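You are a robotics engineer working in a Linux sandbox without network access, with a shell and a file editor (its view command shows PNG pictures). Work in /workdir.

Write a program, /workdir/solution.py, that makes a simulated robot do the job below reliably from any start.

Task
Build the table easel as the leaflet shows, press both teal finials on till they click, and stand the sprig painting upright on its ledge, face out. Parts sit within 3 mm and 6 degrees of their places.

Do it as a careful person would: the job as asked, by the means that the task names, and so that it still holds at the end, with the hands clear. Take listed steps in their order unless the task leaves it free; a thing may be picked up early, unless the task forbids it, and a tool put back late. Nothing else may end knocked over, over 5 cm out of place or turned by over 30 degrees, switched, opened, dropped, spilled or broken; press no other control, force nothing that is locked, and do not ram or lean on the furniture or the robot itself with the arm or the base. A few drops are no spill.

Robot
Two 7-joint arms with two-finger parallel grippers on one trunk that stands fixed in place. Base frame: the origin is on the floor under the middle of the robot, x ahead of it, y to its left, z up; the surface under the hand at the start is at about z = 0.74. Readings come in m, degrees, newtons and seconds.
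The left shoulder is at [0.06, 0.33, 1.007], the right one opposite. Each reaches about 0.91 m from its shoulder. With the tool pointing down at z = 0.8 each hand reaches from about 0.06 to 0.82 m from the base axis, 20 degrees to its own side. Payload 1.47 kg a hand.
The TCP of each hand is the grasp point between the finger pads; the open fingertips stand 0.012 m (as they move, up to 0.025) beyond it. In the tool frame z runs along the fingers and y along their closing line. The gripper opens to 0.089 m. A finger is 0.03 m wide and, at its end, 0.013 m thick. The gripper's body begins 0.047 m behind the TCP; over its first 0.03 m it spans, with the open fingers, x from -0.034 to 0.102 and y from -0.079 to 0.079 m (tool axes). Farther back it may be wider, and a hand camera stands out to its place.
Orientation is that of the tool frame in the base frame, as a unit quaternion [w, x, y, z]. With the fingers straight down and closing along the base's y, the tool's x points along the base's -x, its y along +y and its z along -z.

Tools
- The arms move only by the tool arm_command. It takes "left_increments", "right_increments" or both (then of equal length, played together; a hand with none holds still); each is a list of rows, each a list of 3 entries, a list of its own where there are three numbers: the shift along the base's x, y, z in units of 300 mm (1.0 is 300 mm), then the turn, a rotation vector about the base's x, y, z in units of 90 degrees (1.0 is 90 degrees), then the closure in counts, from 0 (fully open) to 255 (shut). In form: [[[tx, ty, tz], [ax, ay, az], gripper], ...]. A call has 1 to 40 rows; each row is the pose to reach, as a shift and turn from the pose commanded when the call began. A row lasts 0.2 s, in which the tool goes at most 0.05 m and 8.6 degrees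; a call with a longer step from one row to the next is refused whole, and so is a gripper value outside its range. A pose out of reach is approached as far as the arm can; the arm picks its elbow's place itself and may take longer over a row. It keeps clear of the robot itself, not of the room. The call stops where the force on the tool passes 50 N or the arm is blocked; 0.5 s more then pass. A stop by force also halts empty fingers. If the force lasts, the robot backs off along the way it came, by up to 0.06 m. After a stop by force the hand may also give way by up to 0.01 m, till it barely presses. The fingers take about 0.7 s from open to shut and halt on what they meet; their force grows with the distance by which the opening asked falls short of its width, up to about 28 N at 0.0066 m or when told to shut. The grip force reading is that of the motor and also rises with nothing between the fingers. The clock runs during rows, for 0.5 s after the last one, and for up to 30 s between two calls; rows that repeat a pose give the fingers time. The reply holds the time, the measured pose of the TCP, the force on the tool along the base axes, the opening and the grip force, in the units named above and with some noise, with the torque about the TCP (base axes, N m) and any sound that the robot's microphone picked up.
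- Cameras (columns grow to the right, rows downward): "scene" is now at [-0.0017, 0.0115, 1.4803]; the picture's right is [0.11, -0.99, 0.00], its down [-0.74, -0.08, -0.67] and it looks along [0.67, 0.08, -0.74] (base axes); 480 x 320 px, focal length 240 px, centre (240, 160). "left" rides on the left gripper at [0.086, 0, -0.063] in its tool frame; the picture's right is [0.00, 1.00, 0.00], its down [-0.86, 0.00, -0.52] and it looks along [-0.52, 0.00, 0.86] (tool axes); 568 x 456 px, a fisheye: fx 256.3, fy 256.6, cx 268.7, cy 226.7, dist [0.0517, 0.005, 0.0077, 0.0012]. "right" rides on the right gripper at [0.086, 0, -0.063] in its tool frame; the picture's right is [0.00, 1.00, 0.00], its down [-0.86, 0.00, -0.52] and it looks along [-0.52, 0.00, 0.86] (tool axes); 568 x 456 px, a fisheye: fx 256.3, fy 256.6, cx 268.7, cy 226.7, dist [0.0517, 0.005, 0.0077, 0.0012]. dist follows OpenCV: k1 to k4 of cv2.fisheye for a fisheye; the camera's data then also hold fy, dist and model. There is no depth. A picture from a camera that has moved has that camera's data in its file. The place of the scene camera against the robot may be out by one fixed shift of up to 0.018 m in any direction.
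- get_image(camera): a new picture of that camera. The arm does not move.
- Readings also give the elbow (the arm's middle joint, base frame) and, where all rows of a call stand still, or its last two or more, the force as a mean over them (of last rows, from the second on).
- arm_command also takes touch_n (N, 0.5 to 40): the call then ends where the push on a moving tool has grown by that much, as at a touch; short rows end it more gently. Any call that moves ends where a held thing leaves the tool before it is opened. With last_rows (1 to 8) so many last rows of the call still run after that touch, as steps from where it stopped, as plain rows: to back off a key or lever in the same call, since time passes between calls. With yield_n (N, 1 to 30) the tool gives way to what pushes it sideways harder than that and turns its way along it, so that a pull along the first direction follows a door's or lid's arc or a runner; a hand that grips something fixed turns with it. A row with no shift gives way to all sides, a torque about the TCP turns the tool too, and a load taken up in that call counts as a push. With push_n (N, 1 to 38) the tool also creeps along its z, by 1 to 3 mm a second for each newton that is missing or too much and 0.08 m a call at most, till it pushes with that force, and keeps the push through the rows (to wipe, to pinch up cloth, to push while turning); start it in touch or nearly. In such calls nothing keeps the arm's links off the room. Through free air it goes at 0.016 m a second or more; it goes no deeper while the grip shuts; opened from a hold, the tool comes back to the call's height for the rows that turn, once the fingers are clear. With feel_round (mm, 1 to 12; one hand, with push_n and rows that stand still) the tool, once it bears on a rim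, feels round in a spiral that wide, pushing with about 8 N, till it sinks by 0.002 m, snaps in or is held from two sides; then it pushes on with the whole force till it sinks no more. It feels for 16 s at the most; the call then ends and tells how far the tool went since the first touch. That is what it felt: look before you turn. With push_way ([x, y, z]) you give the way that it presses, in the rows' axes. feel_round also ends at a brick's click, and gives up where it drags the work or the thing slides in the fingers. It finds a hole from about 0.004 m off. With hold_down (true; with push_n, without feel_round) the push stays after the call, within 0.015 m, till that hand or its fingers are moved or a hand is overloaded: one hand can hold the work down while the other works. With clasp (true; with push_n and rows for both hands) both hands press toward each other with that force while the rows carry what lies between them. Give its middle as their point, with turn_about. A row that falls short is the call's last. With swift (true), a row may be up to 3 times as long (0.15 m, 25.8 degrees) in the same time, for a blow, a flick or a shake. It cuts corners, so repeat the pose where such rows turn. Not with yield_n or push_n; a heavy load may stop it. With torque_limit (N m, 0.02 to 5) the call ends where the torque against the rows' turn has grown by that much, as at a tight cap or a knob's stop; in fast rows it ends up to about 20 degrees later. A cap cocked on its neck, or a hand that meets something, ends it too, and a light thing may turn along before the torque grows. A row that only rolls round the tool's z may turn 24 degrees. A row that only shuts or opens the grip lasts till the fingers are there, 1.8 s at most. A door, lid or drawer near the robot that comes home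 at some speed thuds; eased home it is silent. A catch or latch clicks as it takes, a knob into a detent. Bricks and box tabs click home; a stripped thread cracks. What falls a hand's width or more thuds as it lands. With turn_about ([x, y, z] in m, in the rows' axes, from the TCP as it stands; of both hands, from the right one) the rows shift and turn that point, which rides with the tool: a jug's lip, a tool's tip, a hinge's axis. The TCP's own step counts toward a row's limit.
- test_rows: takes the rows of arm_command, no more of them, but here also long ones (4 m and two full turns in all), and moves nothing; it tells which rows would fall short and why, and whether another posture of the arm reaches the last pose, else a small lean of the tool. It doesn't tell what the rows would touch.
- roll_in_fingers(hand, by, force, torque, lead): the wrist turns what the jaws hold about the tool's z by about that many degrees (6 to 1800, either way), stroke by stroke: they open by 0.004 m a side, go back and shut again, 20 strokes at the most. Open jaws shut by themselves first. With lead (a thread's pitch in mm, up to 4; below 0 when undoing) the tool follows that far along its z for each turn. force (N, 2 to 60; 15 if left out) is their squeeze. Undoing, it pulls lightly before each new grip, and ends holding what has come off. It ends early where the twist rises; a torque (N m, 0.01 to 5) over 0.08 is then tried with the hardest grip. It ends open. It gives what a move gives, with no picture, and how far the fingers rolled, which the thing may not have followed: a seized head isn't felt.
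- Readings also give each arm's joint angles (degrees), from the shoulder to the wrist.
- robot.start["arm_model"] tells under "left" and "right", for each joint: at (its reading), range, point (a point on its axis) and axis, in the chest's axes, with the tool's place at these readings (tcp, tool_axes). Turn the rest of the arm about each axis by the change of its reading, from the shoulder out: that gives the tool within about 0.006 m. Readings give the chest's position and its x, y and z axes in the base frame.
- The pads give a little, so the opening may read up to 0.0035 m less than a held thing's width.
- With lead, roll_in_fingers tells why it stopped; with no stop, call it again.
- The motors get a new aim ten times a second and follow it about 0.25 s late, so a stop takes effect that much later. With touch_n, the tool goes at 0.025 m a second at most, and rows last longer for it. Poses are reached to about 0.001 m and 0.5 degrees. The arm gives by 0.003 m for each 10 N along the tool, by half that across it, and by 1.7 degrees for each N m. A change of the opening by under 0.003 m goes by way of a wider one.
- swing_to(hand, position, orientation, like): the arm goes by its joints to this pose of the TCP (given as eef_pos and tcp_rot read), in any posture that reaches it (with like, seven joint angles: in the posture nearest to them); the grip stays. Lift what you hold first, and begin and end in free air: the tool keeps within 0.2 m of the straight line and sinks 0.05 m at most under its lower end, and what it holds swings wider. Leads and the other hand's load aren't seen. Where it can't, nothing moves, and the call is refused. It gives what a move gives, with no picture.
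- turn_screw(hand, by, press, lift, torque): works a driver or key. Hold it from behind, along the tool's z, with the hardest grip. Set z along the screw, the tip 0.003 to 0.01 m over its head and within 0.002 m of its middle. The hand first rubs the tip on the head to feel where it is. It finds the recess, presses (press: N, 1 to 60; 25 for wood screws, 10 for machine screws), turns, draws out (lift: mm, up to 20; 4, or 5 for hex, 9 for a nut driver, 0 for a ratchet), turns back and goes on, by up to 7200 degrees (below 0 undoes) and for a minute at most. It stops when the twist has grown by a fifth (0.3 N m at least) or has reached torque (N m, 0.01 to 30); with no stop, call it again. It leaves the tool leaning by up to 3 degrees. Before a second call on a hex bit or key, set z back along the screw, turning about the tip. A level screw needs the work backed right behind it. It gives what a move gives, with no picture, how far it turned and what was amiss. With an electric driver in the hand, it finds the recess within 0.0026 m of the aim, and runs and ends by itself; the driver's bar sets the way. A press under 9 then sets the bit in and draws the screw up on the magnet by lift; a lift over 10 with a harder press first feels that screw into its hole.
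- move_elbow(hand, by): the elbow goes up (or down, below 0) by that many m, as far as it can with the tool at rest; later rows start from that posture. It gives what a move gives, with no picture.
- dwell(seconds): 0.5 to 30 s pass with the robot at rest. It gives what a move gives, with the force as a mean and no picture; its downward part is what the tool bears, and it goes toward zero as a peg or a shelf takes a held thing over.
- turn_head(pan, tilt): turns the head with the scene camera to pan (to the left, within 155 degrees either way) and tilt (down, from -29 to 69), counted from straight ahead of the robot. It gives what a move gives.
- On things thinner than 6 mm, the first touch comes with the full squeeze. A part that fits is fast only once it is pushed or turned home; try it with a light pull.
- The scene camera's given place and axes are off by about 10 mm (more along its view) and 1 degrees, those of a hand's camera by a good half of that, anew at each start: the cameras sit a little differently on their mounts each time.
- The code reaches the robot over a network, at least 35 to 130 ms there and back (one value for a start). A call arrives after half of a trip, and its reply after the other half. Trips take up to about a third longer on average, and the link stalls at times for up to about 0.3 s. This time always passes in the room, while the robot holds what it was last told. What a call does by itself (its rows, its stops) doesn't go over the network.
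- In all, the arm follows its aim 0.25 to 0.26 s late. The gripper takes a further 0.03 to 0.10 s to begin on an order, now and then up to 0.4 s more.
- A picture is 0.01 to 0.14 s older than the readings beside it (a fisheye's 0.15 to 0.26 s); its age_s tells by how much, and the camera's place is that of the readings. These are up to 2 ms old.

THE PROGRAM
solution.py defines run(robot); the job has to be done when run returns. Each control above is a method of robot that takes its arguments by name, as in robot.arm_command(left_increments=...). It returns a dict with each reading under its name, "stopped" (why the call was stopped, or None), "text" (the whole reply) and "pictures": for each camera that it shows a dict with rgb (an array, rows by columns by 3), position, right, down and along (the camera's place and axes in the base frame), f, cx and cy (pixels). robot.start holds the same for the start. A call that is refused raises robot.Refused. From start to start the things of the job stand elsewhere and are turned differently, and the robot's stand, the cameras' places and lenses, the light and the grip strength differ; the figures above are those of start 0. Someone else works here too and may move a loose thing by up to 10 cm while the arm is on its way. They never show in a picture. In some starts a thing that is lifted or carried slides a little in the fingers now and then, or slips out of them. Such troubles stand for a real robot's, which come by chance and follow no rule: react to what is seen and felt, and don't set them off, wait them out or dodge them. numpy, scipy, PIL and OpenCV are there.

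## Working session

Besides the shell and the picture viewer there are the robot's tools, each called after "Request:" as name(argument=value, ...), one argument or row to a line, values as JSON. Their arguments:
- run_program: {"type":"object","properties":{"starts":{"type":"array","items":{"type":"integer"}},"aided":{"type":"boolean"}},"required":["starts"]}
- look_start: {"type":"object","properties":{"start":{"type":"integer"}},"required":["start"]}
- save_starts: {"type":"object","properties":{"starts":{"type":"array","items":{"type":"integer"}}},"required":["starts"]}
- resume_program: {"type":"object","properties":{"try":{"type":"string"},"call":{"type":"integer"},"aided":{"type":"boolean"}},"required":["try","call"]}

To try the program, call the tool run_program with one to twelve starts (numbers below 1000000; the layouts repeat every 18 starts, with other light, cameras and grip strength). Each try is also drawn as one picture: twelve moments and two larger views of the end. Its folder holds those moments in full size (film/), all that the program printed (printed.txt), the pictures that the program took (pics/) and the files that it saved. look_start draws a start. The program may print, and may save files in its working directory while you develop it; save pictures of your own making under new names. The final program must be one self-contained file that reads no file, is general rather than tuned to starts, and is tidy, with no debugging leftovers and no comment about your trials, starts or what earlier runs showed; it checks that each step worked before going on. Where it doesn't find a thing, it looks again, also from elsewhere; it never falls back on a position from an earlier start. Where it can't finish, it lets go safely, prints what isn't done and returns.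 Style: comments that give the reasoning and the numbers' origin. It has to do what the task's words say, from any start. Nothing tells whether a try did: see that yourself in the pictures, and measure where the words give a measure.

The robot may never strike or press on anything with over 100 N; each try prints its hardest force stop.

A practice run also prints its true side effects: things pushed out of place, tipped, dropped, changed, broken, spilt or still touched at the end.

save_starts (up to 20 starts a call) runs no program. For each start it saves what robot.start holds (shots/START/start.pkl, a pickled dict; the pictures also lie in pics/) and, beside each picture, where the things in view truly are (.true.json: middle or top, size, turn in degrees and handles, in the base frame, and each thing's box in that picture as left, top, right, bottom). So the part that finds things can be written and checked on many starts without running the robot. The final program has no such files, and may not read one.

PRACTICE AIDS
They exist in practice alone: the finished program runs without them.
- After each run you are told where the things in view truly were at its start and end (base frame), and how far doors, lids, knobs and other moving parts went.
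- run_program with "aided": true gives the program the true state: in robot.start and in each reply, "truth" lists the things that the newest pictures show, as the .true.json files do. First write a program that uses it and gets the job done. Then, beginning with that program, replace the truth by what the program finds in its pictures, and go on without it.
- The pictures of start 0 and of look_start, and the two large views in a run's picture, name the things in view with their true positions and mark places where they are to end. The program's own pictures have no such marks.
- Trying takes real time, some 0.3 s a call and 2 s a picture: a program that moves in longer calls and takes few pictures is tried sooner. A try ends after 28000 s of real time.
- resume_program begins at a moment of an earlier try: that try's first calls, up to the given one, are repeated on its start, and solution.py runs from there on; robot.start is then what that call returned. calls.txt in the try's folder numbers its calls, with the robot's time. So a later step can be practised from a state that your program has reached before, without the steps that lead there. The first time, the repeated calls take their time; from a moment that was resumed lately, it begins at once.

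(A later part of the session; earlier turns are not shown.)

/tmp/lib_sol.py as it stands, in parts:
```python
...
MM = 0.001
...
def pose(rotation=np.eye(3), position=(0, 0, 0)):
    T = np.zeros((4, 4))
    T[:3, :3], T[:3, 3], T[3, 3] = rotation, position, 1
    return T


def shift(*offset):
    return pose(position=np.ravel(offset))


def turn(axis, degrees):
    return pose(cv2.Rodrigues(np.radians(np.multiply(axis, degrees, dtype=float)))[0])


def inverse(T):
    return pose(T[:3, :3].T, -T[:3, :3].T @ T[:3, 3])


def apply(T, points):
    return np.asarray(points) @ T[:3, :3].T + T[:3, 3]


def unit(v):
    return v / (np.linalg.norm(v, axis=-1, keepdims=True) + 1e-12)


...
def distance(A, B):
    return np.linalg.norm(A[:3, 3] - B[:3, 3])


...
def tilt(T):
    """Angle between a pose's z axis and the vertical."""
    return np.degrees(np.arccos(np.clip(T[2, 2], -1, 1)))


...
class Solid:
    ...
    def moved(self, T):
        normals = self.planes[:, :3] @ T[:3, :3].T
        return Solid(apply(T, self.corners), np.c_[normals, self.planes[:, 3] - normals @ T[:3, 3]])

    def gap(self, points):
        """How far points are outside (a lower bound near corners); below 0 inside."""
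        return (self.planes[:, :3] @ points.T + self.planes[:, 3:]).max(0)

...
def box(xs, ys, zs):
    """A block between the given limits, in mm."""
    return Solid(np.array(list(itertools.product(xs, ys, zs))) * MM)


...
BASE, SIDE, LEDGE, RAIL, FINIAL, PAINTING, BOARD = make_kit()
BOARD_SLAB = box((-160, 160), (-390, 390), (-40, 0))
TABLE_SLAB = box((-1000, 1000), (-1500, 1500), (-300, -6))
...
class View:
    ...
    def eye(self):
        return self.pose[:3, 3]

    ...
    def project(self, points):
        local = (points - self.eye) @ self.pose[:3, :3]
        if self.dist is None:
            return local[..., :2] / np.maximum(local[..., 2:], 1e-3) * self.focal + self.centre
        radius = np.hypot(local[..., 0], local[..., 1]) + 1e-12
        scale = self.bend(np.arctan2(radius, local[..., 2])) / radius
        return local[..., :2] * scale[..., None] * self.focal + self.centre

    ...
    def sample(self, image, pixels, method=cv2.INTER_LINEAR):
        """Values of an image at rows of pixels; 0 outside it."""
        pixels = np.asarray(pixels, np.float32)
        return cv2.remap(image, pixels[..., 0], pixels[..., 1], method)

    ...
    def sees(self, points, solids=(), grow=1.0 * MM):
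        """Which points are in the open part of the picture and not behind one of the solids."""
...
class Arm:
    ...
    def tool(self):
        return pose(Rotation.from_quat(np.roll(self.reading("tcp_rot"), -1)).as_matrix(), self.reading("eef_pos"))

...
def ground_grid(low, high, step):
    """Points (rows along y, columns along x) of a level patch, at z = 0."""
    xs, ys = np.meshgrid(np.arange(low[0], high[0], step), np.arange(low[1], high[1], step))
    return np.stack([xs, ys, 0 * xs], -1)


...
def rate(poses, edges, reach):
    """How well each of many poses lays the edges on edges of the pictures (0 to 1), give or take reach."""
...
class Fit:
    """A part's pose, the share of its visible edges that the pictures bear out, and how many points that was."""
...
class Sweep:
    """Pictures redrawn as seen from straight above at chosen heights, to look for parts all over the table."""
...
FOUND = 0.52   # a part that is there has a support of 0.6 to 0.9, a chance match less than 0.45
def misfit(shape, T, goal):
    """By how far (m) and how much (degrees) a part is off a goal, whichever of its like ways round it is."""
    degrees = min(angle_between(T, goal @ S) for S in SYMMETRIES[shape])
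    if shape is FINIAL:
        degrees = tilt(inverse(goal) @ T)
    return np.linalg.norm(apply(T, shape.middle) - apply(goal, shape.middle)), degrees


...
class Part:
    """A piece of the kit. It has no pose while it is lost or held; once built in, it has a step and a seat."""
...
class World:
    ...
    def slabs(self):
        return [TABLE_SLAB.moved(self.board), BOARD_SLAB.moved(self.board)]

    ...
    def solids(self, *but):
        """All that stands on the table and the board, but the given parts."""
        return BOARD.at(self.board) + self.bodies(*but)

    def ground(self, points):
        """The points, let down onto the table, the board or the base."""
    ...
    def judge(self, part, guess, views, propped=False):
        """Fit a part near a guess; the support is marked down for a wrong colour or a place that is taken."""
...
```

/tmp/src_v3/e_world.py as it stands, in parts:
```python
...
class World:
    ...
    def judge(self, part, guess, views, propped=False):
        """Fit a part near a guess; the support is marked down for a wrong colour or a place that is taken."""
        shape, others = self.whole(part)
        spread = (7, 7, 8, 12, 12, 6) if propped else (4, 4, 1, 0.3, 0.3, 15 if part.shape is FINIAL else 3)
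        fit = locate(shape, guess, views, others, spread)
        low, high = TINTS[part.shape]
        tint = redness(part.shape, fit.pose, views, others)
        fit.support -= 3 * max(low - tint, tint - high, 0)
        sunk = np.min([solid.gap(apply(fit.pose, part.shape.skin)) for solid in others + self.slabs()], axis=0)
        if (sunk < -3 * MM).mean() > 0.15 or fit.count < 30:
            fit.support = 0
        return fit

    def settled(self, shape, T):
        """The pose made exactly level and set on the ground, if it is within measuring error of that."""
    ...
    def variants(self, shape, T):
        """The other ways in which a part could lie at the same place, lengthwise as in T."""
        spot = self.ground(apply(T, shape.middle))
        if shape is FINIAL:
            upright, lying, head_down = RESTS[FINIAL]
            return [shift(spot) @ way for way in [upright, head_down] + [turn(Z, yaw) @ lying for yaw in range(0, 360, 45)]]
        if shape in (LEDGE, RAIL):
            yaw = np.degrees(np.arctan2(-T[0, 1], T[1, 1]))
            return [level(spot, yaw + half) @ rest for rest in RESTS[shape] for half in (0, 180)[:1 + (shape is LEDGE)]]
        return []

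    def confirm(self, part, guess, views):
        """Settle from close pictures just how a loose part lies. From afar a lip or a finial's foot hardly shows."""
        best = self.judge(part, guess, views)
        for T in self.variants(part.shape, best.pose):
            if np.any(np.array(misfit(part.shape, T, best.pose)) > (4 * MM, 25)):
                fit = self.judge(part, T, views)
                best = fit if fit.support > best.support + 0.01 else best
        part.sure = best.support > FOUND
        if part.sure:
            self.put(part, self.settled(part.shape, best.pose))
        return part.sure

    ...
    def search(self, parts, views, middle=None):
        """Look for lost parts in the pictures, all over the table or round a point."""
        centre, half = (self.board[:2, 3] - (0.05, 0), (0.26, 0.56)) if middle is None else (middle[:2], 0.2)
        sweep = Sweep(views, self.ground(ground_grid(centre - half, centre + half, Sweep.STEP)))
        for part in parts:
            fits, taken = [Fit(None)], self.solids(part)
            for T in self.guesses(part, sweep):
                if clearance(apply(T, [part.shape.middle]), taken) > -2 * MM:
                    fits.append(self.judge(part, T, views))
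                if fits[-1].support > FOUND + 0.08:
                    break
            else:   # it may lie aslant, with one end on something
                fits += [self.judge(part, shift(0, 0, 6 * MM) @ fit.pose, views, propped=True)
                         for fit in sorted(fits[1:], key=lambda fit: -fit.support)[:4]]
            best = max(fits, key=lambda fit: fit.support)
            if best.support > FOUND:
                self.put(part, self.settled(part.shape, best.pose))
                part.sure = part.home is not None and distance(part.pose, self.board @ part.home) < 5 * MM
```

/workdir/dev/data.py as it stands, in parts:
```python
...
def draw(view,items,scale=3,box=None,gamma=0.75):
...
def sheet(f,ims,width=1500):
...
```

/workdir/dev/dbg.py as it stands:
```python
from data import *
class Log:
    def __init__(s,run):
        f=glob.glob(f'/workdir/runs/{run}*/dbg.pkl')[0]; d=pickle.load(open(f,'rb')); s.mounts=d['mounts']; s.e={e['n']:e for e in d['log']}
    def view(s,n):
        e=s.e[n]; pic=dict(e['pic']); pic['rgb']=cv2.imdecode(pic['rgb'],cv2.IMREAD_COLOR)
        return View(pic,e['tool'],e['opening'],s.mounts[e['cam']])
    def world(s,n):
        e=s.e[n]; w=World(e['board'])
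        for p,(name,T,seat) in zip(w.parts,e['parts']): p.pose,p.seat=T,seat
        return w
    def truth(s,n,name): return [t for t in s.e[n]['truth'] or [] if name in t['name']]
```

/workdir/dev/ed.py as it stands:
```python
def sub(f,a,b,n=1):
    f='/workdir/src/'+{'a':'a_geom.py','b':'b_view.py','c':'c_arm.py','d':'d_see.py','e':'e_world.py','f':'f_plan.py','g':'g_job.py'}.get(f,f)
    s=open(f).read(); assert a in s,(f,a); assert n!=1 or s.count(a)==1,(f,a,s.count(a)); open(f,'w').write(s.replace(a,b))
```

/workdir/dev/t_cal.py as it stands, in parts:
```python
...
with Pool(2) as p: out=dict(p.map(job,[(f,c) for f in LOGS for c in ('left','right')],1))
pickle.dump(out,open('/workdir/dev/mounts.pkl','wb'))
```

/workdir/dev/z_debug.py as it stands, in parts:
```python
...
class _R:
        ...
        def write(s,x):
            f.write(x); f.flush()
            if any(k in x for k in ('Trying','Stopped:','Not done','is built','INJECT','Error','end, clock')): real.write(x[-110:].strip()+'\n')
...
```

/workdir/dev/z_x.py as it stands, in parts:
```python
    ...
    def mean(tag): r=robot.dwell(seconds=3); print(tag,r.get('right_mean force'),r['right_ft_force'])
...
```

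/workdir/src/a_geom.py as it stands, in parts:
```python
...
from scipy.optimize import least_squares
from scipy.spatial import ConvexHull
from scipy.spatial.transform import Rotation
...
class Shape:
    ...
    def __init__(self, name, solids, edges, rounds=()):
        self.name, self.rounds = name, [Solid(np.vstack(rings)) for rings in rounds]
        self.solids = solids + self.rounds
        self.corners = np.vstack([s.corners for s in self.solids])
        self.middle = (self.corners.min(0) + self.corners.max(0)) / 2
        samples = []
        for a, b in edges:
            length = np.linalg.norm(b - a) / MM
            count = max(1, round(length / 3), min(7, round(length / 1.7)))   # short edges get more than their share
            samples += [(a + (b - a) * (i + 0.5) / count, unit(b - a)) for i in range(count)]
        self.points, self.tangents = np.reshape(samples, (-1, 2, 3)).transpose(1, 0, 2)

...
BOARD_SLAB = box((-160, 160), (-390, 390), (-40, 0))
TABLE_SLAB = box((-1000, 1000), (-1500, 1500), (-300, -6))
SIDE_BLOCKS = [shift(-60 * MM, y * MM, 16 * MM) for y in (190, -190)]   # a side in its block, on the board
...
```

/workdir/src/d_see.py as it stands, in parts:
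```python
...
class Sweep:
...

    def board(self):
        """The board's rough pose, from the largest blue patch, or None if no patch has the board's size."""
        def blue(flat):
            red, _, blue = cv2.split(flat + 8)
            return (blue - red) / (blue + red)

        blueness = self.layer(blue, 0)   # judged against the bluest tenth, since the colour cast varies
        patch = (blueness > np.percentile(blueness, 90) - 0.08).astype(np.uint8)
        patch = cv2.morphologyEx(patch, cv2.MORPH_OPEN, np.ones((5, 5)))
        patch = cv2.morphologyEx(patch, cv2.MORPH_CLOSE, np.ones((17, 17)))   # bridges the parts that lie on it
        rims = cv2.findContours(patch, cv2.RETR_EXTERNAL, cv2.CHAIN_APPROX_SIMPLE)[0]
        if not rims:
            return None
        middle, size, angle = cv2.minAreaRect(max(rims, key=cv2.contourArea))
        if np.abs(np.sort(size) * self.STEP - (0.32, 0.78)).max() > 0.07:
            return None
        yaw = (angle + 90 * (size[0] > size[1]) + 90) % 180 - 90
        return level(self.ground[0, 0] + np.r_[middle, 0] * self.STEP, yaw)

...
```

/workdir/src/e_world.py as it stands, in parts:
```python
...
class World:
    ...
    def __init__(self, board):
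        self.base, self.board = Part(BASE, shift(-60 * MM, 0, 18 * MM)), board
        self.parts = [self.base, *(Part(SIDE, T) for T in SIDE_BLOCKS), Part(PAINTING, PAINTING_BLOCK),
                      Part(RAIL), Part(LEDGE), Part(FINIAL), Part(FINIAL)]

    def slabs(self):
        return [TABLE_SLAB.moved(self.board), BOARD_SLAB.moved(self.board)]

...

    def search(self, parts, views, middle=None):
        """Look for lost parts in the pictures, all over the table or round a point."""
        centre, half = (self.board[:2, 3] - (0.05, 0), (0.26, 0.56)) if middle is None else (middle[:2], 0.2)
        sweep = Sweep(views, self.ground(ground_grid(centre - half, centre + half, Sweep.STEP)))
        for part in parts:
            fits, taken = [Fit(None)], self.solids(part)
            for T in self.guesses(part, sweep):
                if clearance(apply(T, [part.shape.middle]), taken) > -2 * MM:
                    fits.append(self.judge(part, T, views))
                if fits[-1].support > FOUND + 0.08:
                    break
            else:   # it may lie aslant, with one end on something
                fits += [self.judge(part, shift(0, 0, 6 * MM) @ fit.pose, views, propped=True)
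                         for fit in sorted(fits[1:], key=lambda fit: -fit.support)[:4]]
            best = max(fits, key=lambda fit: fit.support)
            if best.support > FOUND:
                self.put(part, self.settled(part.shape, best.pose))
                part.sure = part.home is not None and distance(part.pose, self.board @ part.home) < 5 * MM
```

View /tmp/a.png

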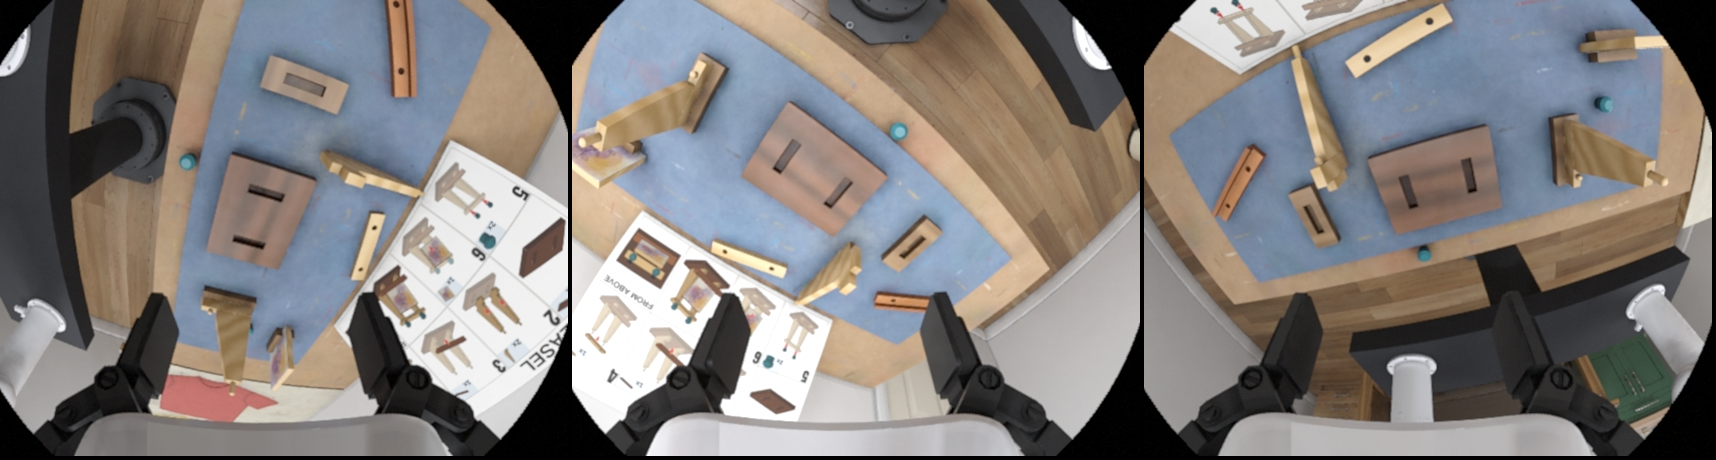

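```bash
cd /workdir; cp -r src /tmp/src_v4; cat > /tmp/e1.py <<'E'
import sys; sys.path.insert(0,'/workdir/dev')
from ed import sub
sub('a','''        samples = []
        for a, b in edges:''','''        self.edges, samples = edges, []
        for a, b in edges:''')
sub('d','''    def board(self):
        """The board's rough''','''    def free_lines(self, taken):
        """Straight edges that are on none of the taken solids, as pairs of points; the clearest first.

        A line of one picture is tried with its ends at all heights along their sight lines, against the other pictures.
        """
        fine, found = cv2.resize(self.ground, None, fx=2.5, fy=2.5), []
        fine[..., 2] = fine[..., 2].min()   # on a plane, straight edges stay straight
        rises = np.array(list(itertools.product(np.arange(0.002, 0.19, 0.005), repeat=2)))
        stations = np.outer(np.linspace(0.05, 0.95, 10), X)
        for view in self.views:
            pixels = view.project(fine)
            red = view.sample(view.rgb[..., 0].copy(), pixels)   # wood stands out best in red
            red[np.linalg.norm(fine - view.eye, axis=2) > 0.45] = 0
            others = sorted(self.views, key=lambda other: distance(other.pose, view.pose))[1:5]
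            segments = cv2.createLineSegmentDetector().detect(red)[0]
            for ends in np.rint([] if segments is None else segments.reshape(-1, 2, 2)).astype(int):
                ends = fine[ends[:, 1].clip(0, len(fine) - 1), ends[:, 0].clip(0, fine.shape[1] - 1)]
                if np.linalg.norm(ends[0] - ends[1]) < 0.04 or not view.sees(ends).all():
                    continue
                tries = ends + (view.eye - ends) * (rises / (view.eye - ends)[:, 2])[..., None]
                lengths = np.linalg.norm(tries[:, 1] - tries[:, 0], axis=1)
                tries = tries[(lengths < 0.16) & (lengths > 0.03)]
                if not len(tries):
                    continue
                stretches = np.zeros((len(tries), 4, 4))   # each lays the x axis from 0 to 1 onto a try
                stretches[:, :3, 0], stretches[:, :3, 3] = tries[:, 1] - tries[:, 0], tries[:, 0]
                merit = rate(stretches, [(other, stations, np.tile(X, (10, 1))) for other in others], 2 * MM)
                a, b = tries[merit.argmax()]
                if np.median(np.min([solid.gap(np.linspace(a, b, 9)) for solid in taken], axis=0)) > 4 * MM:
                    found.append((merit.max() ** 2 * np.linalg.norm(b - a), a, b))
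        return [line[1:] for line in sorted(found, key=lambda line: -line[0])]

    def by_lines(self, shape, lines, taken, count):
        """Poses of a part that lies anyhow: each of its long edges on each line, slid along and rolled about it."""
        def along_x(a, b):
            return shift(a) @ pose(Rotation.align_vectors([b - a], [X])[0].as_matrix())

        rolls, rated = np.array([turn(X, angle) for angle in range(0, 360, 9)]), []
        for a, b in lines:
            poses = [along_x(a, b) @ shift(-slide, 0, 0) @ rolls @ inverse(along_x(*ends))
                     for edge in shape.edges for ends in (edge, edge[::-1])
                     for slide in np.arange(-3 * MM, np.linalg.norm(edge[1] - edge[0]) - np.linalg.norm(b - a) + 6 * MM, 6 * MM)]
            if not poses:
                continue
            poses = np.vstack(poses)
            corners = (shape.corners[::3] @ poses[:, :3, :3].transpose(0, 2, 1) + poses[:, None, :3, 3]).reshape(-1, 3)
            gaps = np.min([solid.gap(corners) for solid in taken], axis=0).reshape(len(poses), -1).min(1)
            poses = poses[(gaps > -6 * MM) & (gaps < 12 * MM)]   # it neither sinks into things nor floats
            if len(poses):
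                views = sorted(self.views, key=lambda view: np.linalg.norm(view.eye - a))[:4]
                rated += zip(rate(poses, [(view, shape.points, shape.tangents) for view in views], 2.5 * MM), poses)
        chosen = []
        for merit, T in sorted(rated, key=lambda pair: -pair[0])[:300]:
            if all(np.any(np.array(misfit(shape, T, other)) > (10 * MM, 20)) for other in chosen):
                chosen.append(T)
        return chosen[:count]

    def board(self):
        """The board's rough''')
E
python3 /tmp/e1.py; cat > /tmp/v2.py <<'E'
import sys; sys.path.insert(0,'/workdir/dev')
from dbg import *
def test(run,ns,idx,half=0.2):
    L=Log(run); vs=[L.view(n) for n in ns]; w=L.world(ns[0]); p=w.parts[idx]; p.pose=p.seat=None
    nm={'side':'side','painting':'painting','ledge':'ledge','rail':'rail'}[p.name]
    tr=[t for n in ns for t in L.truth(n,nm)]
    c=np.mean([v.tool[:2,3] for v in vs],0)
    t0=time.time(); sw=Sweep(vs,w.ground(ground_grid(c-half,c+half,Sweep.STEP))); taken=w.solids(p)+w.slabs()
    ls=sw.free_lines(taken); t1=time.time()
    print(run,ns,len(ls),f'{t1-t0:.1f}s',[(t['centre'],t['tilt']) for t in tr[:2]])
    for a,b in ls[:8]: print('   ',(a*1000).round(),(b*1000).round())
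    Ts=sw.by_lines(p.shape,ls[:6],taken,6); print(f'  {time.time()-t1:.1f}s')
    fits=[w.judge(p,T,vs,propped=True) for T in Ts]
    for T,f in zip(Ts,fits): print('   ',(apply(T,p.shape.middle)*1000).round(),f'{tilt(T):.0f} -> {f.support:.2f}',(apply(f.pose,p.shape.middle)*1000).round(),f'{tilt(f.pose):.0f}')
    print(f'  {time.time()-t1:.1f}s')
if __name__=='__main__':
    test('031_start35',(20,21,22),1)
    test('031_start34',(58,59,60),3)
E
python3 /tmp/v2.py
```

```text
031_start35 (20, 21, 22) 25 1.5s [([0.671, 0.267, 0.787], 94), ([0.532, -0.04, 0.841], 0)]
    [624. 272. 811.] [722. 275. 771.]
    [426. 278. 876.] [426. 177. 876.]
    [699. 261. 781.] [632. 261. 806.]
    [715. 213. 761.] [724. 172. 761.]
    [512. 332. 766.] [556. 334. 766.]
    [432. 231. 796.] [431. 297. 761.]
    [574. 282. 811.] [642. 277. 756.]
    [726. 267. 751.] [674. 266. 761.]
  3.6s
    [668. 267. 787.] 98 -> 0.72 [671. 267. 786.] 94
    [658. 255. 757.] 108 -> 0.45 [662. 267. 752.] 104
    [672. 256. 784.] 96 -> 0.72 [671. 267. 786.] 94
    [647. 254. 762.] 108 -> 0.39 [659. 264. 753.] 104
    [658. 265. 793.] 98 -> 0.72 [671. 267. 786.] 94
    [727. 195. 765.] 86 -> 0.14 [731. 189. 771.] 94
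  6.7s
031_start34 (58, 59, 60) 51 1.8s [([0.468, -0.118, 0.767], 19), ([0.468, -0.118, 0.767], 19)]
    [ 410. -156.  751.] [427. -58. 761.]
    [ 502. -179.  781.] [ 409. -158.  751.]
    [ 503. -178.  781.] [ 409. -157.  751.]
    [ 409. -156.  751.] [426. -60. 761.]
    [ 503. -180.  781.] [ 408. -158.  751.]
    [ 409. -156.  751.] [428. -51. 766.]
    [523. -81. 791.] [ 503. -179.  781.]
    [521. -86. 796.] [ 504. -178.  781.]
  0.4s
    [ 468. -118.  769.] 107 -> 0.78 [ 468. -118.  766.] 107
    [ 468. -118.  769.] 73 -> 0.78 [ 468. -118.  766.] 73
    [ 468. -118.  769.] 82 -> 0.78 [ 468. -118.  766.] 83
    [ 468. -118.  769.] 98 -> 0.78 [ 468. -118.  766.] 97
    [ 468. -118.  770.] 73 -> 0.78 [ 467. -118.  767.] 73
    [ 468. -118.  770.] 107 -> 0.78 [ 467. -118.  767.] 107
  2.7s
```

```bash
cd /workdir; cat > /tmp/e1.py <<'E'
import sys; sys.path.insert(0,'/workdir/dev')
from ed import sub
sub('d','''        return [line[1:] for line in sorted(found, key=lambda line: -line[0])]
''','''        lines = []
        for _, a, b in sorted(found, key=lambda line: -line[0]):
            if all(np.linalg.norm(np.cross([a - c, b - c], unit(d - c)), axis=1).max() > 6 * MM for c, d in lines):
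                lines.append((a, b))
        return lines
''')
E
python3 /tmp/e1.py; cat > /tmp/v3.py <<'E'
import sys; sys.path.insert(0,'/workdir/dev')
from dbg import *
import re,collections
C=collections.Counter()
for run in sys.argv[1:]:
    L=Log(run); ks=sorted(L.e)
    trip=[k for k in ks if k>14 and all(k+i in L.e and L.e[k+i]['opening']>0.085 and L.e[k+i]['cam']==L.e[k]['cam'] for i in range(3))]
    trip=[k for k in trip if k-1 not in trip][:3]
    for k in trip:
        vs=[L.view(k+i) for i in range(3)]; w=L.world(k); c=np.mean([v.tool[:2,3] for v in vs],0)
        for p in w.parts[1:]:
            if p.pose is None or p.shape is FINIAL or np.abs(apply(p.pose,p.shape.middle)[:2]-c).max()>0.17: continue
            T0=p.pose
            if w.judge(p,T0,vs).support<0.55: continue
            t0=time.time(); seat=p.seat; p.pose=p.seat=None
            sw=Sweep(vs,w.ground(ground_grid(c-0.23,c+0.23,Sweep.STEP))); taken=w.solids(p)+w.slabs()
            ls=sw.free_lines(taken); Ts=sw.by_lines(p.shape,ls[:8],taken,5); fits=[w.judge(p,T,vs,propped=True) for T in Ts]
            b=max(fits+[Fit(np.eye(4))],key=lambda f:f.support); m=misfit(p.shape,b.pose,T0)
            ok=b.support>FOUND and m[0]<0.004 and (m[1]<6 or p.shape is PAINTING); C[p.name,ok]+=1
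            print(run,k,p.name,'built' if seat is not None else '',ok,f'{m[0]*1000:.0f}mm {m[1]:.0f}deg',' '.join(f'{f.support:.2f}' for f in fits),len(ls),f'{time.time()-t0:.0f}s',flush=True)
            p.pose,p.seat=T0,seat
print(C)
E
(python3 /tmp/v3.py 031_start30 031_start35 024_start19 024_start25 > /tmp/o1 &  python3 /tmp/v3.py 024_start26 024_start28 024_start24 024_start29 > /tmp/o2; wait); cat /tmp/o1 /tmp/o2
```

```text
031_start30 17 rail  True 0mm 1deg 0.90 0.89 0.90 0.89 0.00 38 6s
031_start30 32 side  False 170mm 92deg 0.37 0.25 0.34 0.23 -0.18 36 11s
031_start30 32 painting  True 2mm 180deg 0.79 0.79 0.79 0.79 0.79 36 5s
031_start30 44 rail  True 1mm 1deg 0.88 0.88 0.52 0.00 0.50 36 6s
031_start35 30 side  False 255mm 95deg 0.31 0.34 0.34 0.31 0.26 42 10s
031_start35 30 painting  True 1mm 90deg 0.75 0.75 0.75 0.76 0.75 45 7s
024_start19 17 rail  True 2mm 5deg 0.86 0.86 0.00 0.84 0.00 42 7s
024_start25 22 side built False 262mm 133deg 0.78 0.78 0.10 0.47 0.77 44 10s
024_start25 22 rail  False 2mm 10deg 0.84 0.84 0.00 -0.17 0.00 43 7s
024_start25 55 side built False 89mm 111deg 0.00 -0.35 0.30 -0.23 -0.51 30 6s
024_start25 55 painting  False 350mm 180deg 0.31 0.37 0.33 0.34 0.34 30 5s
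024_start25 55 ledge built False 140mm 91deg 0.00 0.00 0.00 0.00 -0.39 30 5s
024_start25 73 side built False 58mm 140deg 0.41 0.29 0.00 0.29 0.00 51 8s
024_start25 73 side built False 6mm 1deg 0.32 0.29 0.00 0.78 0.29 57 8s
024_start25 73 rail built True 1mm 4deg 0.67 0.68 0.68 0.46 0.68 55 5s
024_start25 73 ledge built False 9mm 180deg 0.35 0.62 0.00 0.70 0.00 53 7s
Counter({('side', np.False_): 6, ('rail', np.True_): 4, ('painting', True): 2, ('ledge', False): 2, ('rail', False): 1, ('painting', np.False_): 1})
024_start26 20 rail  True 1mm 2deg 0.87 0.87 0.80 0.05 0.87 22 5s
024_start26 31 side built False 129mm 168deg 0.38 0.29 0.28 -0.59 0.37 41 9s
024_start26 43 side built False 209mm 172deg 0.51 -0.49 0.53 -0.54 -0.49 43 7s
024_start26 43 rail  False 1mm 7deg 0.86 0.86 0.86 0.00 -0.17 43 5s
024_start28 22 side built False 117mm 91deg 0.81 0.81 0.81 0.52 0.80 51 9s
024_start28 22 rail  True 1mm 2deg 0.92 0.92 0.91 0.92 0.92 48 7s
024_start28 56 side built True 1mm 0deg 0.78 0.78 0.43 0.28 0.40 41 14s
024_start28 56 rail  True 1mm 2deg 0.92 0.92 0.92 0.92 0.89 39 7s
024_start28 72 side built True 1mm 0deg 0.68 0.33 0.68 0.45 0.44 41 10s
024_start28 72 side built False 84mm 1deg 0.66 0.29 0.93 0.33 0.34 44 8s
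024_start28 72 rail  True 1mm 3deg 0.90 0.90 -0.02 0.90 0.01 42 4s
024_start24 26 side built False 237mm 149deg 0.09 0.11 0.10 0.03 -0.05 34 8s
024_start24 26 side built False 268mm 149deg 0.09 0.11 0.10 0.03 -0.05 29 9s
024_start24 36 side built True 1mm 0deg 0.38 0.69 0.69 0.48 0.49 40 10s
024_start24 36 side built False 84mm 1deg 0.75 0.26 0.92 0.86 0.74 44 6s
024_start24 36 rail  True 1mm 2deg 0.90 0.90 0.90 0.90 0.90 41 5s
024_start24 56 side built False 66mm 117deg 0.37 0.40 0.40 0.30 -0.35 45 7s
024_start24 56 side built False 86mm 115deg 0.00 0.37 0.40 0.38 -0.35 47 6s
024_start24 56 rail built True 1mm 2deg 0.46 0.69 0.69 0.00 0.10 47 5s
024_start24 56 ledge built False 12mm 180deg 0.00 0.00 0.00 0.67 0.53 47 7s
024_start29 34 side built False 79mm 115deg 0.27 0.25 0.28 0.29 0.00 44 7s
024_start29 34 side built False 93mm 117deg 0.26 0.26 0.25 0.30 0.00 46 7s
024_start29 34 ledge built False 29mm 110deg 0.51 0.48 -0.42 0.49 0.00 48 7s
024_start29 54 side built False 65mm 119deg 0.40 0.37 0.35 0.34 0.36 57 8s
024_start29 54 side built False 79mm 119deg 0.40 0.37 0.35 0.34 0.36 58 9s
024_start29 54 rail built True 2mm 4deg 0.46 0.65 0.65 0.65 0.66 57 7s
024_start29 54 ledge built False 34mm 107deg 0.00 0.00 0.00 0.00 0.00 58 7s
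Counter({('side', np.False_): 13, ('rail', np.True_): 7, ('side', np.True_): 3, ('ledge', np.False_): 3, ('rail', False): 1})
```

```bash
cd /workdir; cat > /tmp/v4.py <<'E'
import sys; sys.path.insert(0,'/workdir/dev')
from dbg import *
ims=[]
for run,k,idx in (('024_start29',54,5),('024_start25',73,5),('031_start35',20,1)):
    L=Log(run); vs=[L.view(k+i) for i in range(3)]; w=L.world(k); c=np.mean([v.tool[:2,3] for v in vs],0); p=w.parts[idx]; p.pose=p.seat=None
    sw=Sweep(vs,w.ground(ground_grid(c-0.23,c+0.23,Sweep.STEP))); taken=w.solids(p)+w.slabs(); ls=sw.free_lines(taken); print(len(ls))
    for v in vs:
        im=draw(v,[],scale=1)
        for i,(a,b) in enumerate(ls[:14]):
            uv=v.project(np.linspace(a,b,8)); cv2.polylines(im,[uv.round().astype(np.int32)],False,(255,0,0) if i<6 else (255,255,0),1); cv2.putText(im,str(i),tuple(uv[4].astype(int).tolist()),0,0.4,(255,255,255))
        ims.append(im[:360])
sheet('/tmp/a.png',ims,1720)
E
python3 /tmp/v4.py
```

```text
58
53
33
```

View /tmp/a.png

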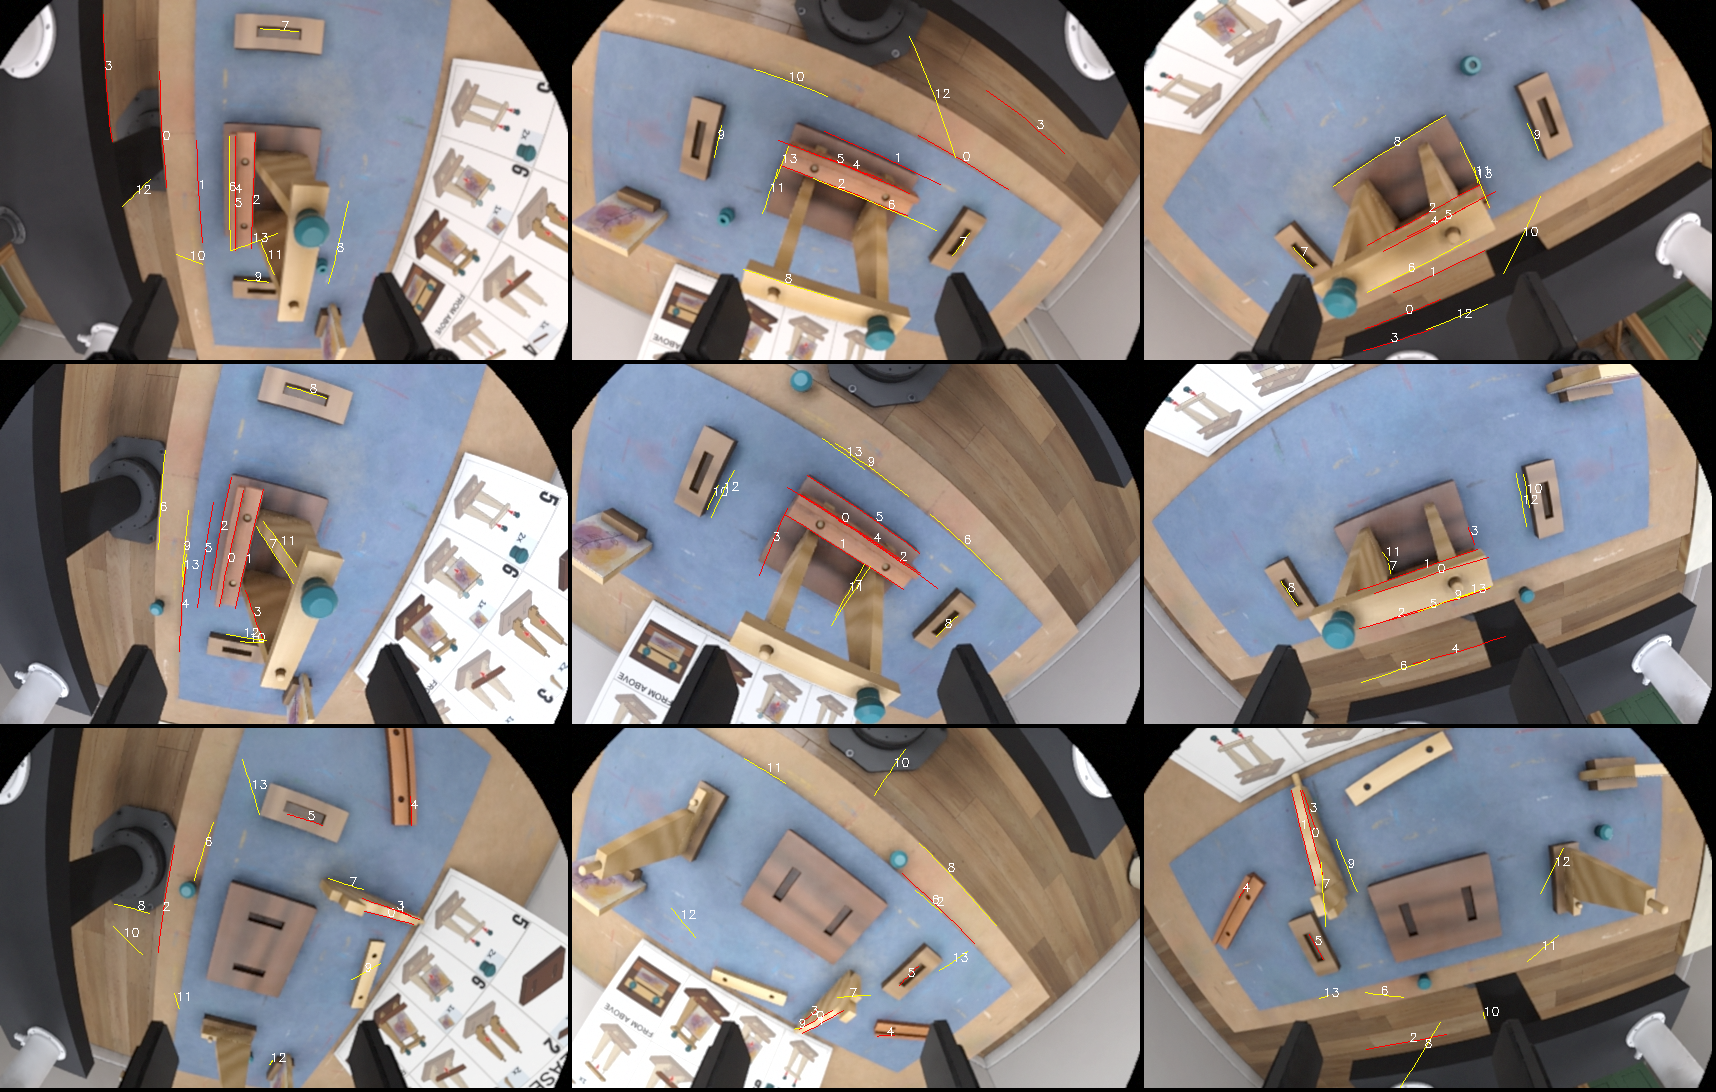

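```bash
cd /workdir; cat > /tmp/e1.py <<'E'
import sys,re; sys.path.insert(0,'/workdir/dev')
from ed import sub
s=open('/workdir/src/d_see.py').read()
i=s.index('    def free_lines'); j=s.index('    def board(self)')
s=s[:i]+s[j:]
s+='''
def strange_lines(view, ground, known, table):
    """Long straight edges of a picture, over the table and beside the known edge points, as pairs of points on a plane."""
    plane = cv2.resize(ground, None, fx=2.5, fy=2.5)
    plane[..., 2] = table.high[2]   # redrawn on a plane, straight edges are straight again
    red = view.sample(view.rgb[..., 0].copy(), view.project(plane))   # wood stands out best in red
    segments, known = cv2.createLineSegmentDetector().detect(red)[0], KDTree(view.project(known))
    for pixels in [] if segments is None else segments.reshape(-1, 2, 2):
        a, b = plane[0, 0] + np.c_[pixels, (0, 0)] * (plane[0, 1, 0] - plane[0, 0, 0])
        line = np.linspace(a, b, 9)
        if (np.linalg.norm(b - a) > 0.035 and np.linalg.norm(a - view.eye) < 0.5 and view.sees(line).all()
                and table.gap(line - 0.01 * Z).min() < -9 * MM and np.median(known.query(view.project(line))[0]) > 3):
            yield np.array([a, b])


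def lines_in_space(views, ground, known, taken):
    """Straight edges that belong to nothing known (edge points; solids, the table last), the clearest first.

    A line of one picture is tried with its ends at all heights along their sight lines, against the other pictures.
    """
    rises, found = np.array(list(itertools.product(np.arange(0.005, 0.2, 0.005), repeat=2))), []
    stations = np.outer(np.linspace(0.05, 0.95, 10), X), np.tile(X, (10, 1))
    for view in views:
        others = sorted(views, key=lambda other: distance(other.pose, view.pose))[1:5]
        for ends in strange_lines(view, ground, known, taken[-1]):
            tries = ends + (view.eye - ends) * (rises / (view.eye - ends)[:, 2])[..., None]
            stretches = np.zeros((len(tries), 4, 4))   # each lays the x axis from 0 to 1 onto a try
            stretches[:, :3, 0], stretches[:, :3, 3] = tries[:, 1] - tries[:, 0], tries[:, 0]
            merit = rate(stretches, [(other, *stations) for other in others], 2 * MM)
            merit[np.linalg.norm(stretches[:, :3, 0], axis=1) > 0.155] = 0   # no part is that long
            a, b = tries[merit.argmax()]
            if np.median(np.min([solid.gap(np.linspace(a, b, 9)) for solid in taken], axis=0)) > 4 * MM:
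                found.append((merit.max() ** 2 * np.linalg.norm(b - a), a, b))
    lines = []
    for _, a, b in sorted(found, key=lambda line: -line[0]):
        if all(np.linalg.norm(np.cross([a - c, b - c], unit(d - c)), axis=1).max() > 6 * MM for c, d in lines):
            lines.append((a, b))
    return lines


def poses_on_lines(shape, lines, views, taken, count):
    """Likely poses of a part that lies anyhow: each long edge on each line, slid along it and rolled about it."""
    def frame(a, b):
        return pose(Rotation.align_vectors([b - a], [X])[0].as_matrix(), a)

    rolls, rated = np.array([turn(X, angle) for angle in range(0, 360, 9)]), []
    for a, b in lines:
        poses = [frame(a, b) @ shift(-slide, 0, 0) @ rolls @ inverse(frame(c, d))
                 for edge in shape.edges for c, d in (edge, edge[::-1])
                 for slide in np.arange(-3 * MM, np.linalg.norm(d - c) - np.linalg.norm(b - a) + 6 * MM, 6 * MM)]
        poses = np.reshape(poses, (-1, 4, 4))
        corners = np.unique(shape.corners.round(2), axis=0, return_index=True)[1]
        corners = (shape.corners[corners] @ poses[:, :3, :3].transpose(0, 2, 1) + poses[:, None, :3, 3])
        gaps = np.min([solid.gap(corners.reshape(-1, 3)) for solid in taken], axis=0).reshape(corners.shape[:2]).min(1)
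        poses = poses[(gaps > -6 * MM) & (gaps < 12 * MM)]   # it neither sinks into things nor floats
        if len(poses):
            near = sorted(views, key=lambda view: np.linalg.norm(view.eye - a))[:4]
            rated += zip(rate(poses, [(view, shape.points, shape.tangents) for view in near], 2.5 * MM), poses)
    chosen = []
    for _, T in sorted(rated, key=lambda pair: -pair[0])[:300]:
        if all(KDTree(apply(T, shape.points)).query(apply(P, shape.points))[0].mean() > 3 * MM for P in chosen):
            chosen.append(T)
        if len(chosen) == count:
            break
    return chosen
'''
open('/workdir/src/d_see.py','w').write(s)
sub('a','import ConvexHull','import ConvexHull, KDTree')
sub('a','TABLE_SLAB = box((-1000, 1000), (-1500, 1500), (-300, -6))','TABLE_FRONT = -210   # the board is laid out this far from the table\'s front edge\nTABLE_SLAB = box((TABLE_FRONT, 500), (-520, 520), (-60, -6))')
sub('e','''        self.base, self.board = Part(BASE, shift(-60 * MM, 0, 18 * MM)), board
''','''        self.base = Part(BASE, shift(-60 * MM, 0, 18 * MM))
        self.board = self.table = board   # the table's frame is where the board lay at first
''')
sub('e','[TABLE_SLAB.moved(self.board), BOARD_SLAB.moved(self.board)]','[BOARD_SLAB.moved(self.board), TABLE_SLAB.moved(self.table)]')
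sub('e','''    def search(self, parts, views, middle=None):''','''    def tumbles(self, part, sweep):
        """Likely poses of a part that has fallen onto an edge or against something."""
        known = np.vstack([apply(self.board, BOARD.points)]
                          + [apply(other.pose, other.shape.points) for other in self.parts if other.pose is not None])
        taken = self.solids() + self.slabs()
        return poses_on_lines(part.shape, lines_in_space(sweep.views, sweep.ground, known, taken)[:8], sweep.views, taken, 6)

    def search(self, parts, views, middle=None):''')
E
python3 /tmp/e1.py; python3 - <<'E'
s=open('/tmp/v3.py').read()
s=s.replace("ls=sw.free_lines(taken); Ts=sw.by_lines(p.shape,ls[:8],taken,5);","ls=[]; Ts=w.tumbles(p,sw);").replace("p.shape is FINIAL or","p.shape is FINIAL or p.shape is SIDE and p.seat is not None or").replace('c-0.23,c+0.23','c-0.3,c+0.3')
open('/tmp/v3.py','w').write(s)
E
(python3 /tmp/v3.py 031_start30 031_start35 024_start19 024_start25 > /tmp/o1 &  python3 /tmp/v3.py 024_start26 024_start28 024_start24 024_start29 > /tmp/o2; wait); cat /tmp/o1 /tmp/o2
```

```text
031_start30 17 rail  False 969mm 15deg  0 0s
031_start30 32 side  False 912mm 0deg  0 0s
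031_start30 32 painting  False 997mm 0deg  0 0s
031_start30 44 rail  False 112mm 95deg -0.19 0.25 -0.19 0.27 0.24 0.24 0 4s
031_start35 30 side  False 930mm 0deg  0 0s
031_start35 30 painting  False 1012mm 0deg  0 0s
024_start19 17 rail  False 1036mm 4deg  0 0s
024_start25 22 rail  False 898mm 88deg  0 0s
024_start25 55 painting  False 1012mm 0deg  0 0s
024_start25 55 ledge built False 945mm 1deg  0 0s
024_start25 73 rail built False 1080mm 0deg  0 0s
024_start25 73 ledge built False 945mm 0deg  0 0s
Counter({('rail', False): 5, ('painting', False): 3, ('side', False): 2, ('ledge', False): 2})
024_start26 20 rail  False 851mm 78deg  0 0s
024_start26 43 rail  False 851mm 78deg  0 0s
024_start28 22 rail  False 1002mm 8deg  0 0s
024_start28 56 rail  False 1002mm 8deg  0 0s
024_start28 72 rail  False 1002mm 8deg  0 0s
024_start24 36 rail  False 833mm 3deg  0 0s
024_start24 56 rail built False 1048mm 1deg  0 0s
024_start24 56 ledge built False 912mm 1deg  0 0s
024_start29 34 ledge built False 888mm 0deg  0 0s
024_start29 54 rail built False 1025mm 0deg  0 0s
024_start29 54 ledge built False 888mm 0deg  0 0s
Counter({('rail', False): 8, ('ledge', False): 3})
```

```bash
cd /workdir; cat > /tmp/e1.py <<'E'
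import sys,re; sys.path.insert(0,'/workdir/dev')
from ed import sub
sub('d','''    plane = cv2.resize(ground, None, fx=2.5, fy=2.5)
    plane[..., 2] = table.high[2]   # redrawn on a plane, straight edges are straight again
''','''    step = 1.2 * MM
    plane = ground_grid(view.eye - 0.35, view.eye + 0.35, step) + table.high[2] * Z   # on it, straight edges are straight
''')
sub('d','def strange_lines(view, ground, known, table):','def strange_lines(view, known, table):')
sub('d','np.c_[pixels, (0, 0)] * (plane[0, 1, 0] - plane[0, 0, 0])','np.c_[pixels, (0, 0)] * step')
sub('d','(np.linalg.norm(b - a) > 0.035 and np.linalg.norm(a - view.eye) < 0.5 and view.sees','(np.linalg.norm(b - a) > 0.035 and view.sees')
sub('d','def lines_in_space(views, ground, known, taken):','def lines_in_space(views, known, taken):')
sub('d','strange_lines(view, ground, known, taken[-1])','strange_lines(view, known, taken[-1])')
sub('e','def tumbles(self, part, sweep):','def tumbles(self, part, views):')
sub('e','lines_in_space(sweep.views, sweep.ground, known, taken)[:8], sweep.views, taken, 6)','lines_in_space(views, known, taken)[:8], views, taken, 6)')
E
python3 /tmp/e1.py; sed -i 's/w.tumbles(p,sw)/w.tumbles(p,vs)/' /tmp/v3.py
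(python3 /tmp/v3.py 031_start30 031_start35 024_start19 024_start25 > /tmp/o1 &  python3 /tmp/v3.py 024_start26 024_start28 024_start24 024_start29 > /tmp/o2; wait); cat /tmp/o1 /tmp/o2
```

```text
031_start30 17 rail  True 0mm 1deg 0.90 0.56 0.58 0.59 0.56 0.90 0 5s
031_start30 32 side  True 0mm 0deg 0.80 0.80 0.81 0.80 0.53 0.80 0 8s
031_start30 32 painting  True 2mm 180deg 0.80 0.79 0.79 0.79 0.79 0.79 0 6s
031_start30 44 rail  True 1mm 1deg 0.88 0.88 0.87 0.88 0.88 0.88 0 6s
031_start35 30 side  True 2mm 1deg 0.78 0.78 0.78 0.78 0.78 0.78 0 8s
031_start35 30 painting  True 1mm 180deg 0.75 0.75 0.75 0.75 0.75 0.75 0 8s
024_start19 17 rail  True 2mm 4deg 0.86 0.86 0.86 0.86 0.86 0.86 0 7s
024_start25 22 rail  True 1mm 2deg 0.84 0.85 0.85 0.00 0.34 0.00 0 7s
024_start25 55 painting  False 365mm 113deg 0.00 0.00 0.00 0.00 0.31 0.00 0 6s
024_start25 55 ledge built False 144mm 172deg 0.00 0.00 -0.41 0.00 0.00 -0.20 0 9s
024_start25 73 rail built True 1mm 4deg 0.68 0.50 0.50 0.45 0.44 0.52 0 7s
024_start25 73 ledge built False 13mm 92deg 0.34 0.00 0.35 0.63 0.34 0.00 0 6s
Counter({('rail', np.True_): 5, ('side', np.True_): 2, ('painting', True): 2, ('ledge', False): 2, ('painting', np.False_): 1})
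024_start26 20 rail  True 1mm 1deg 0.87 0.87 0.87 0.87 0.87 0.87 0 6s
024_start26 43 rail  False 1mm 7deg 0.86 0.86 0.86 0.61 0.61 0.59 0 7s
024_start28 22 rail  True 1mm 1deg 0.92 0.92 0.92 0.92 0.92 0.89 0 7s
024_start28 56 rail  True 1mm 2deg 0.00 0.56 0.60 0.56 0.92 0.92 0 7s
024_start28 72 rail  True 1mm 1deg 0.91 0.90 0.91 0.91 0.90 0.91 0 6s
024_start24 36 rail  True 1mm 2deg 0.90 0.60 0.00 0.60 0.90 0.61 0 7s
024_start24 56 rail built False 279mm 72deg 0.58 0.58 0.58 0.52 0.55 0.50 0 7s
024_start24 56 ledge built False 23mm 177deg 0.00 0.00 0.00 0.33 0.00 0.00 0 11s
024_start29 34 ledge built False 27mm 119deg 0.50 0.46 0.53 0.00 0.00 -0.47 0 8s
024_start29 54 rail built True 1mm 3deg 0.65 0.00 0.48 0.46 0.65 0.65 0 5s
024_start29 54 ledge built False 40mm 180deg 0.00 0.00 0.00 0.00 0.00 0.00 0 7s
Counter({('rail', np.True_): 6, ('ledge', np.False_): 3, ('rail', False): 2})
```

```bash
cd /workdir; cat > /tmp/e1.py <<'E'
import sys,re; sys.path.insert(0,'/workdir/dev')
from ed import sub
sub('e','''            else:   # it may lie aslant, with one end on something
                fits += [self.judge(part, shift(0, 0, 6 * MM) @ fit.pose, views, propped=True)
                         for fit in sorted(fits[1:], key=lambda fit: -fit.support)[:4]]
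''','''            else:
                aslant = [shift(0, 0, 6 * MM) @ fit.pose for fit in sorted(fits[1:], key=lambda fit: -fit.support)[:3]]
                aslant += [] if part.shape in (BASE, FINIAL) else self.tumbles(part, views)
                fits += [self.judge(part, T, views, propped=True) for T in aslant]
''')
sub('e','''        fit.support -= 3 * max(low - tint, tint - high, 0)
''','''        fit.support -= 3 * max(low - tint, tint - high, 0) + 0.05 * propped   # a freer fit finds more by chance
''')
sub('e','''        if shape in (LEDGE, RAIL):
            yaw''','''        if shape in (LEDGE, RAIL) and self.settled(shape, T) is T:
            return [T @ shift(shape.middle) @ turn(Y, roll) @ turn(Z, half) @ shift(-shape.middle)
                    for roll in (0, 90, 180, 270) for half in (0, 180)][:8 if shape is LEDGE else 3]
        if shape in (LEDGE, RAIL):
            yaw''')
sub('e','''        for T in self.variants(part.shape, best.pose):
            if np.any(np.array(misfit(part.shape, T, best.pose)) > (4 * MM, 25)):
                fit = self.judge(part, T, views)
''','''        propped = part.shape is not FINIAL and self.settled(part.shape, guess) is guess
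        best = self.judge(part, guess, views, propped)
        for T in self.variants(part.shape, best.pose):
            if np.any(np.array(misfit(part.shape, T, best.pose)) > (4 * MM, 25)):
                fit = self.judge(part, T, views, propped)
''')
sub('e','''        best = self.judge(part, guess, views)
        propped''','''        propped''')
E
python3 /tmp/e1.py; grep -n "def confirm" -A16 src/e_world.py
```

```text
280:    def confirm(self, part, guess, views):
281-        """Settle from close pictures just how a loose part lies. From afar a lip or a finial's foot hardly shows."""
282-        propped = part.shape is not FINIAL and self.settled(part.shape, guess) is guess
283-        best = self.judge(part, guess, views, propped)
284-        for T in self.variants(part.shape, best.pose):
285-            if np.any(np.array(misfit(part.shape, T, best.pose)) > (4 * MM, 25)):
286-                fit = self.judge(part, T, views, propped)
287-                best = fit if fit.support > best.support + 0.01 else best
288-        part.sure = best.support > FOUND
289-        if part.sure:
290-            self.put(part, self.settled(part.shape, best.pose))
291-        return part.sure
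292-
293-    def guesses(self, part, sweep):
294-        """Likely poses of a part anywhere in a sweep, the likeliest first."""
295-        if part.home is not None:
296-            yield self.board @ part.home
```

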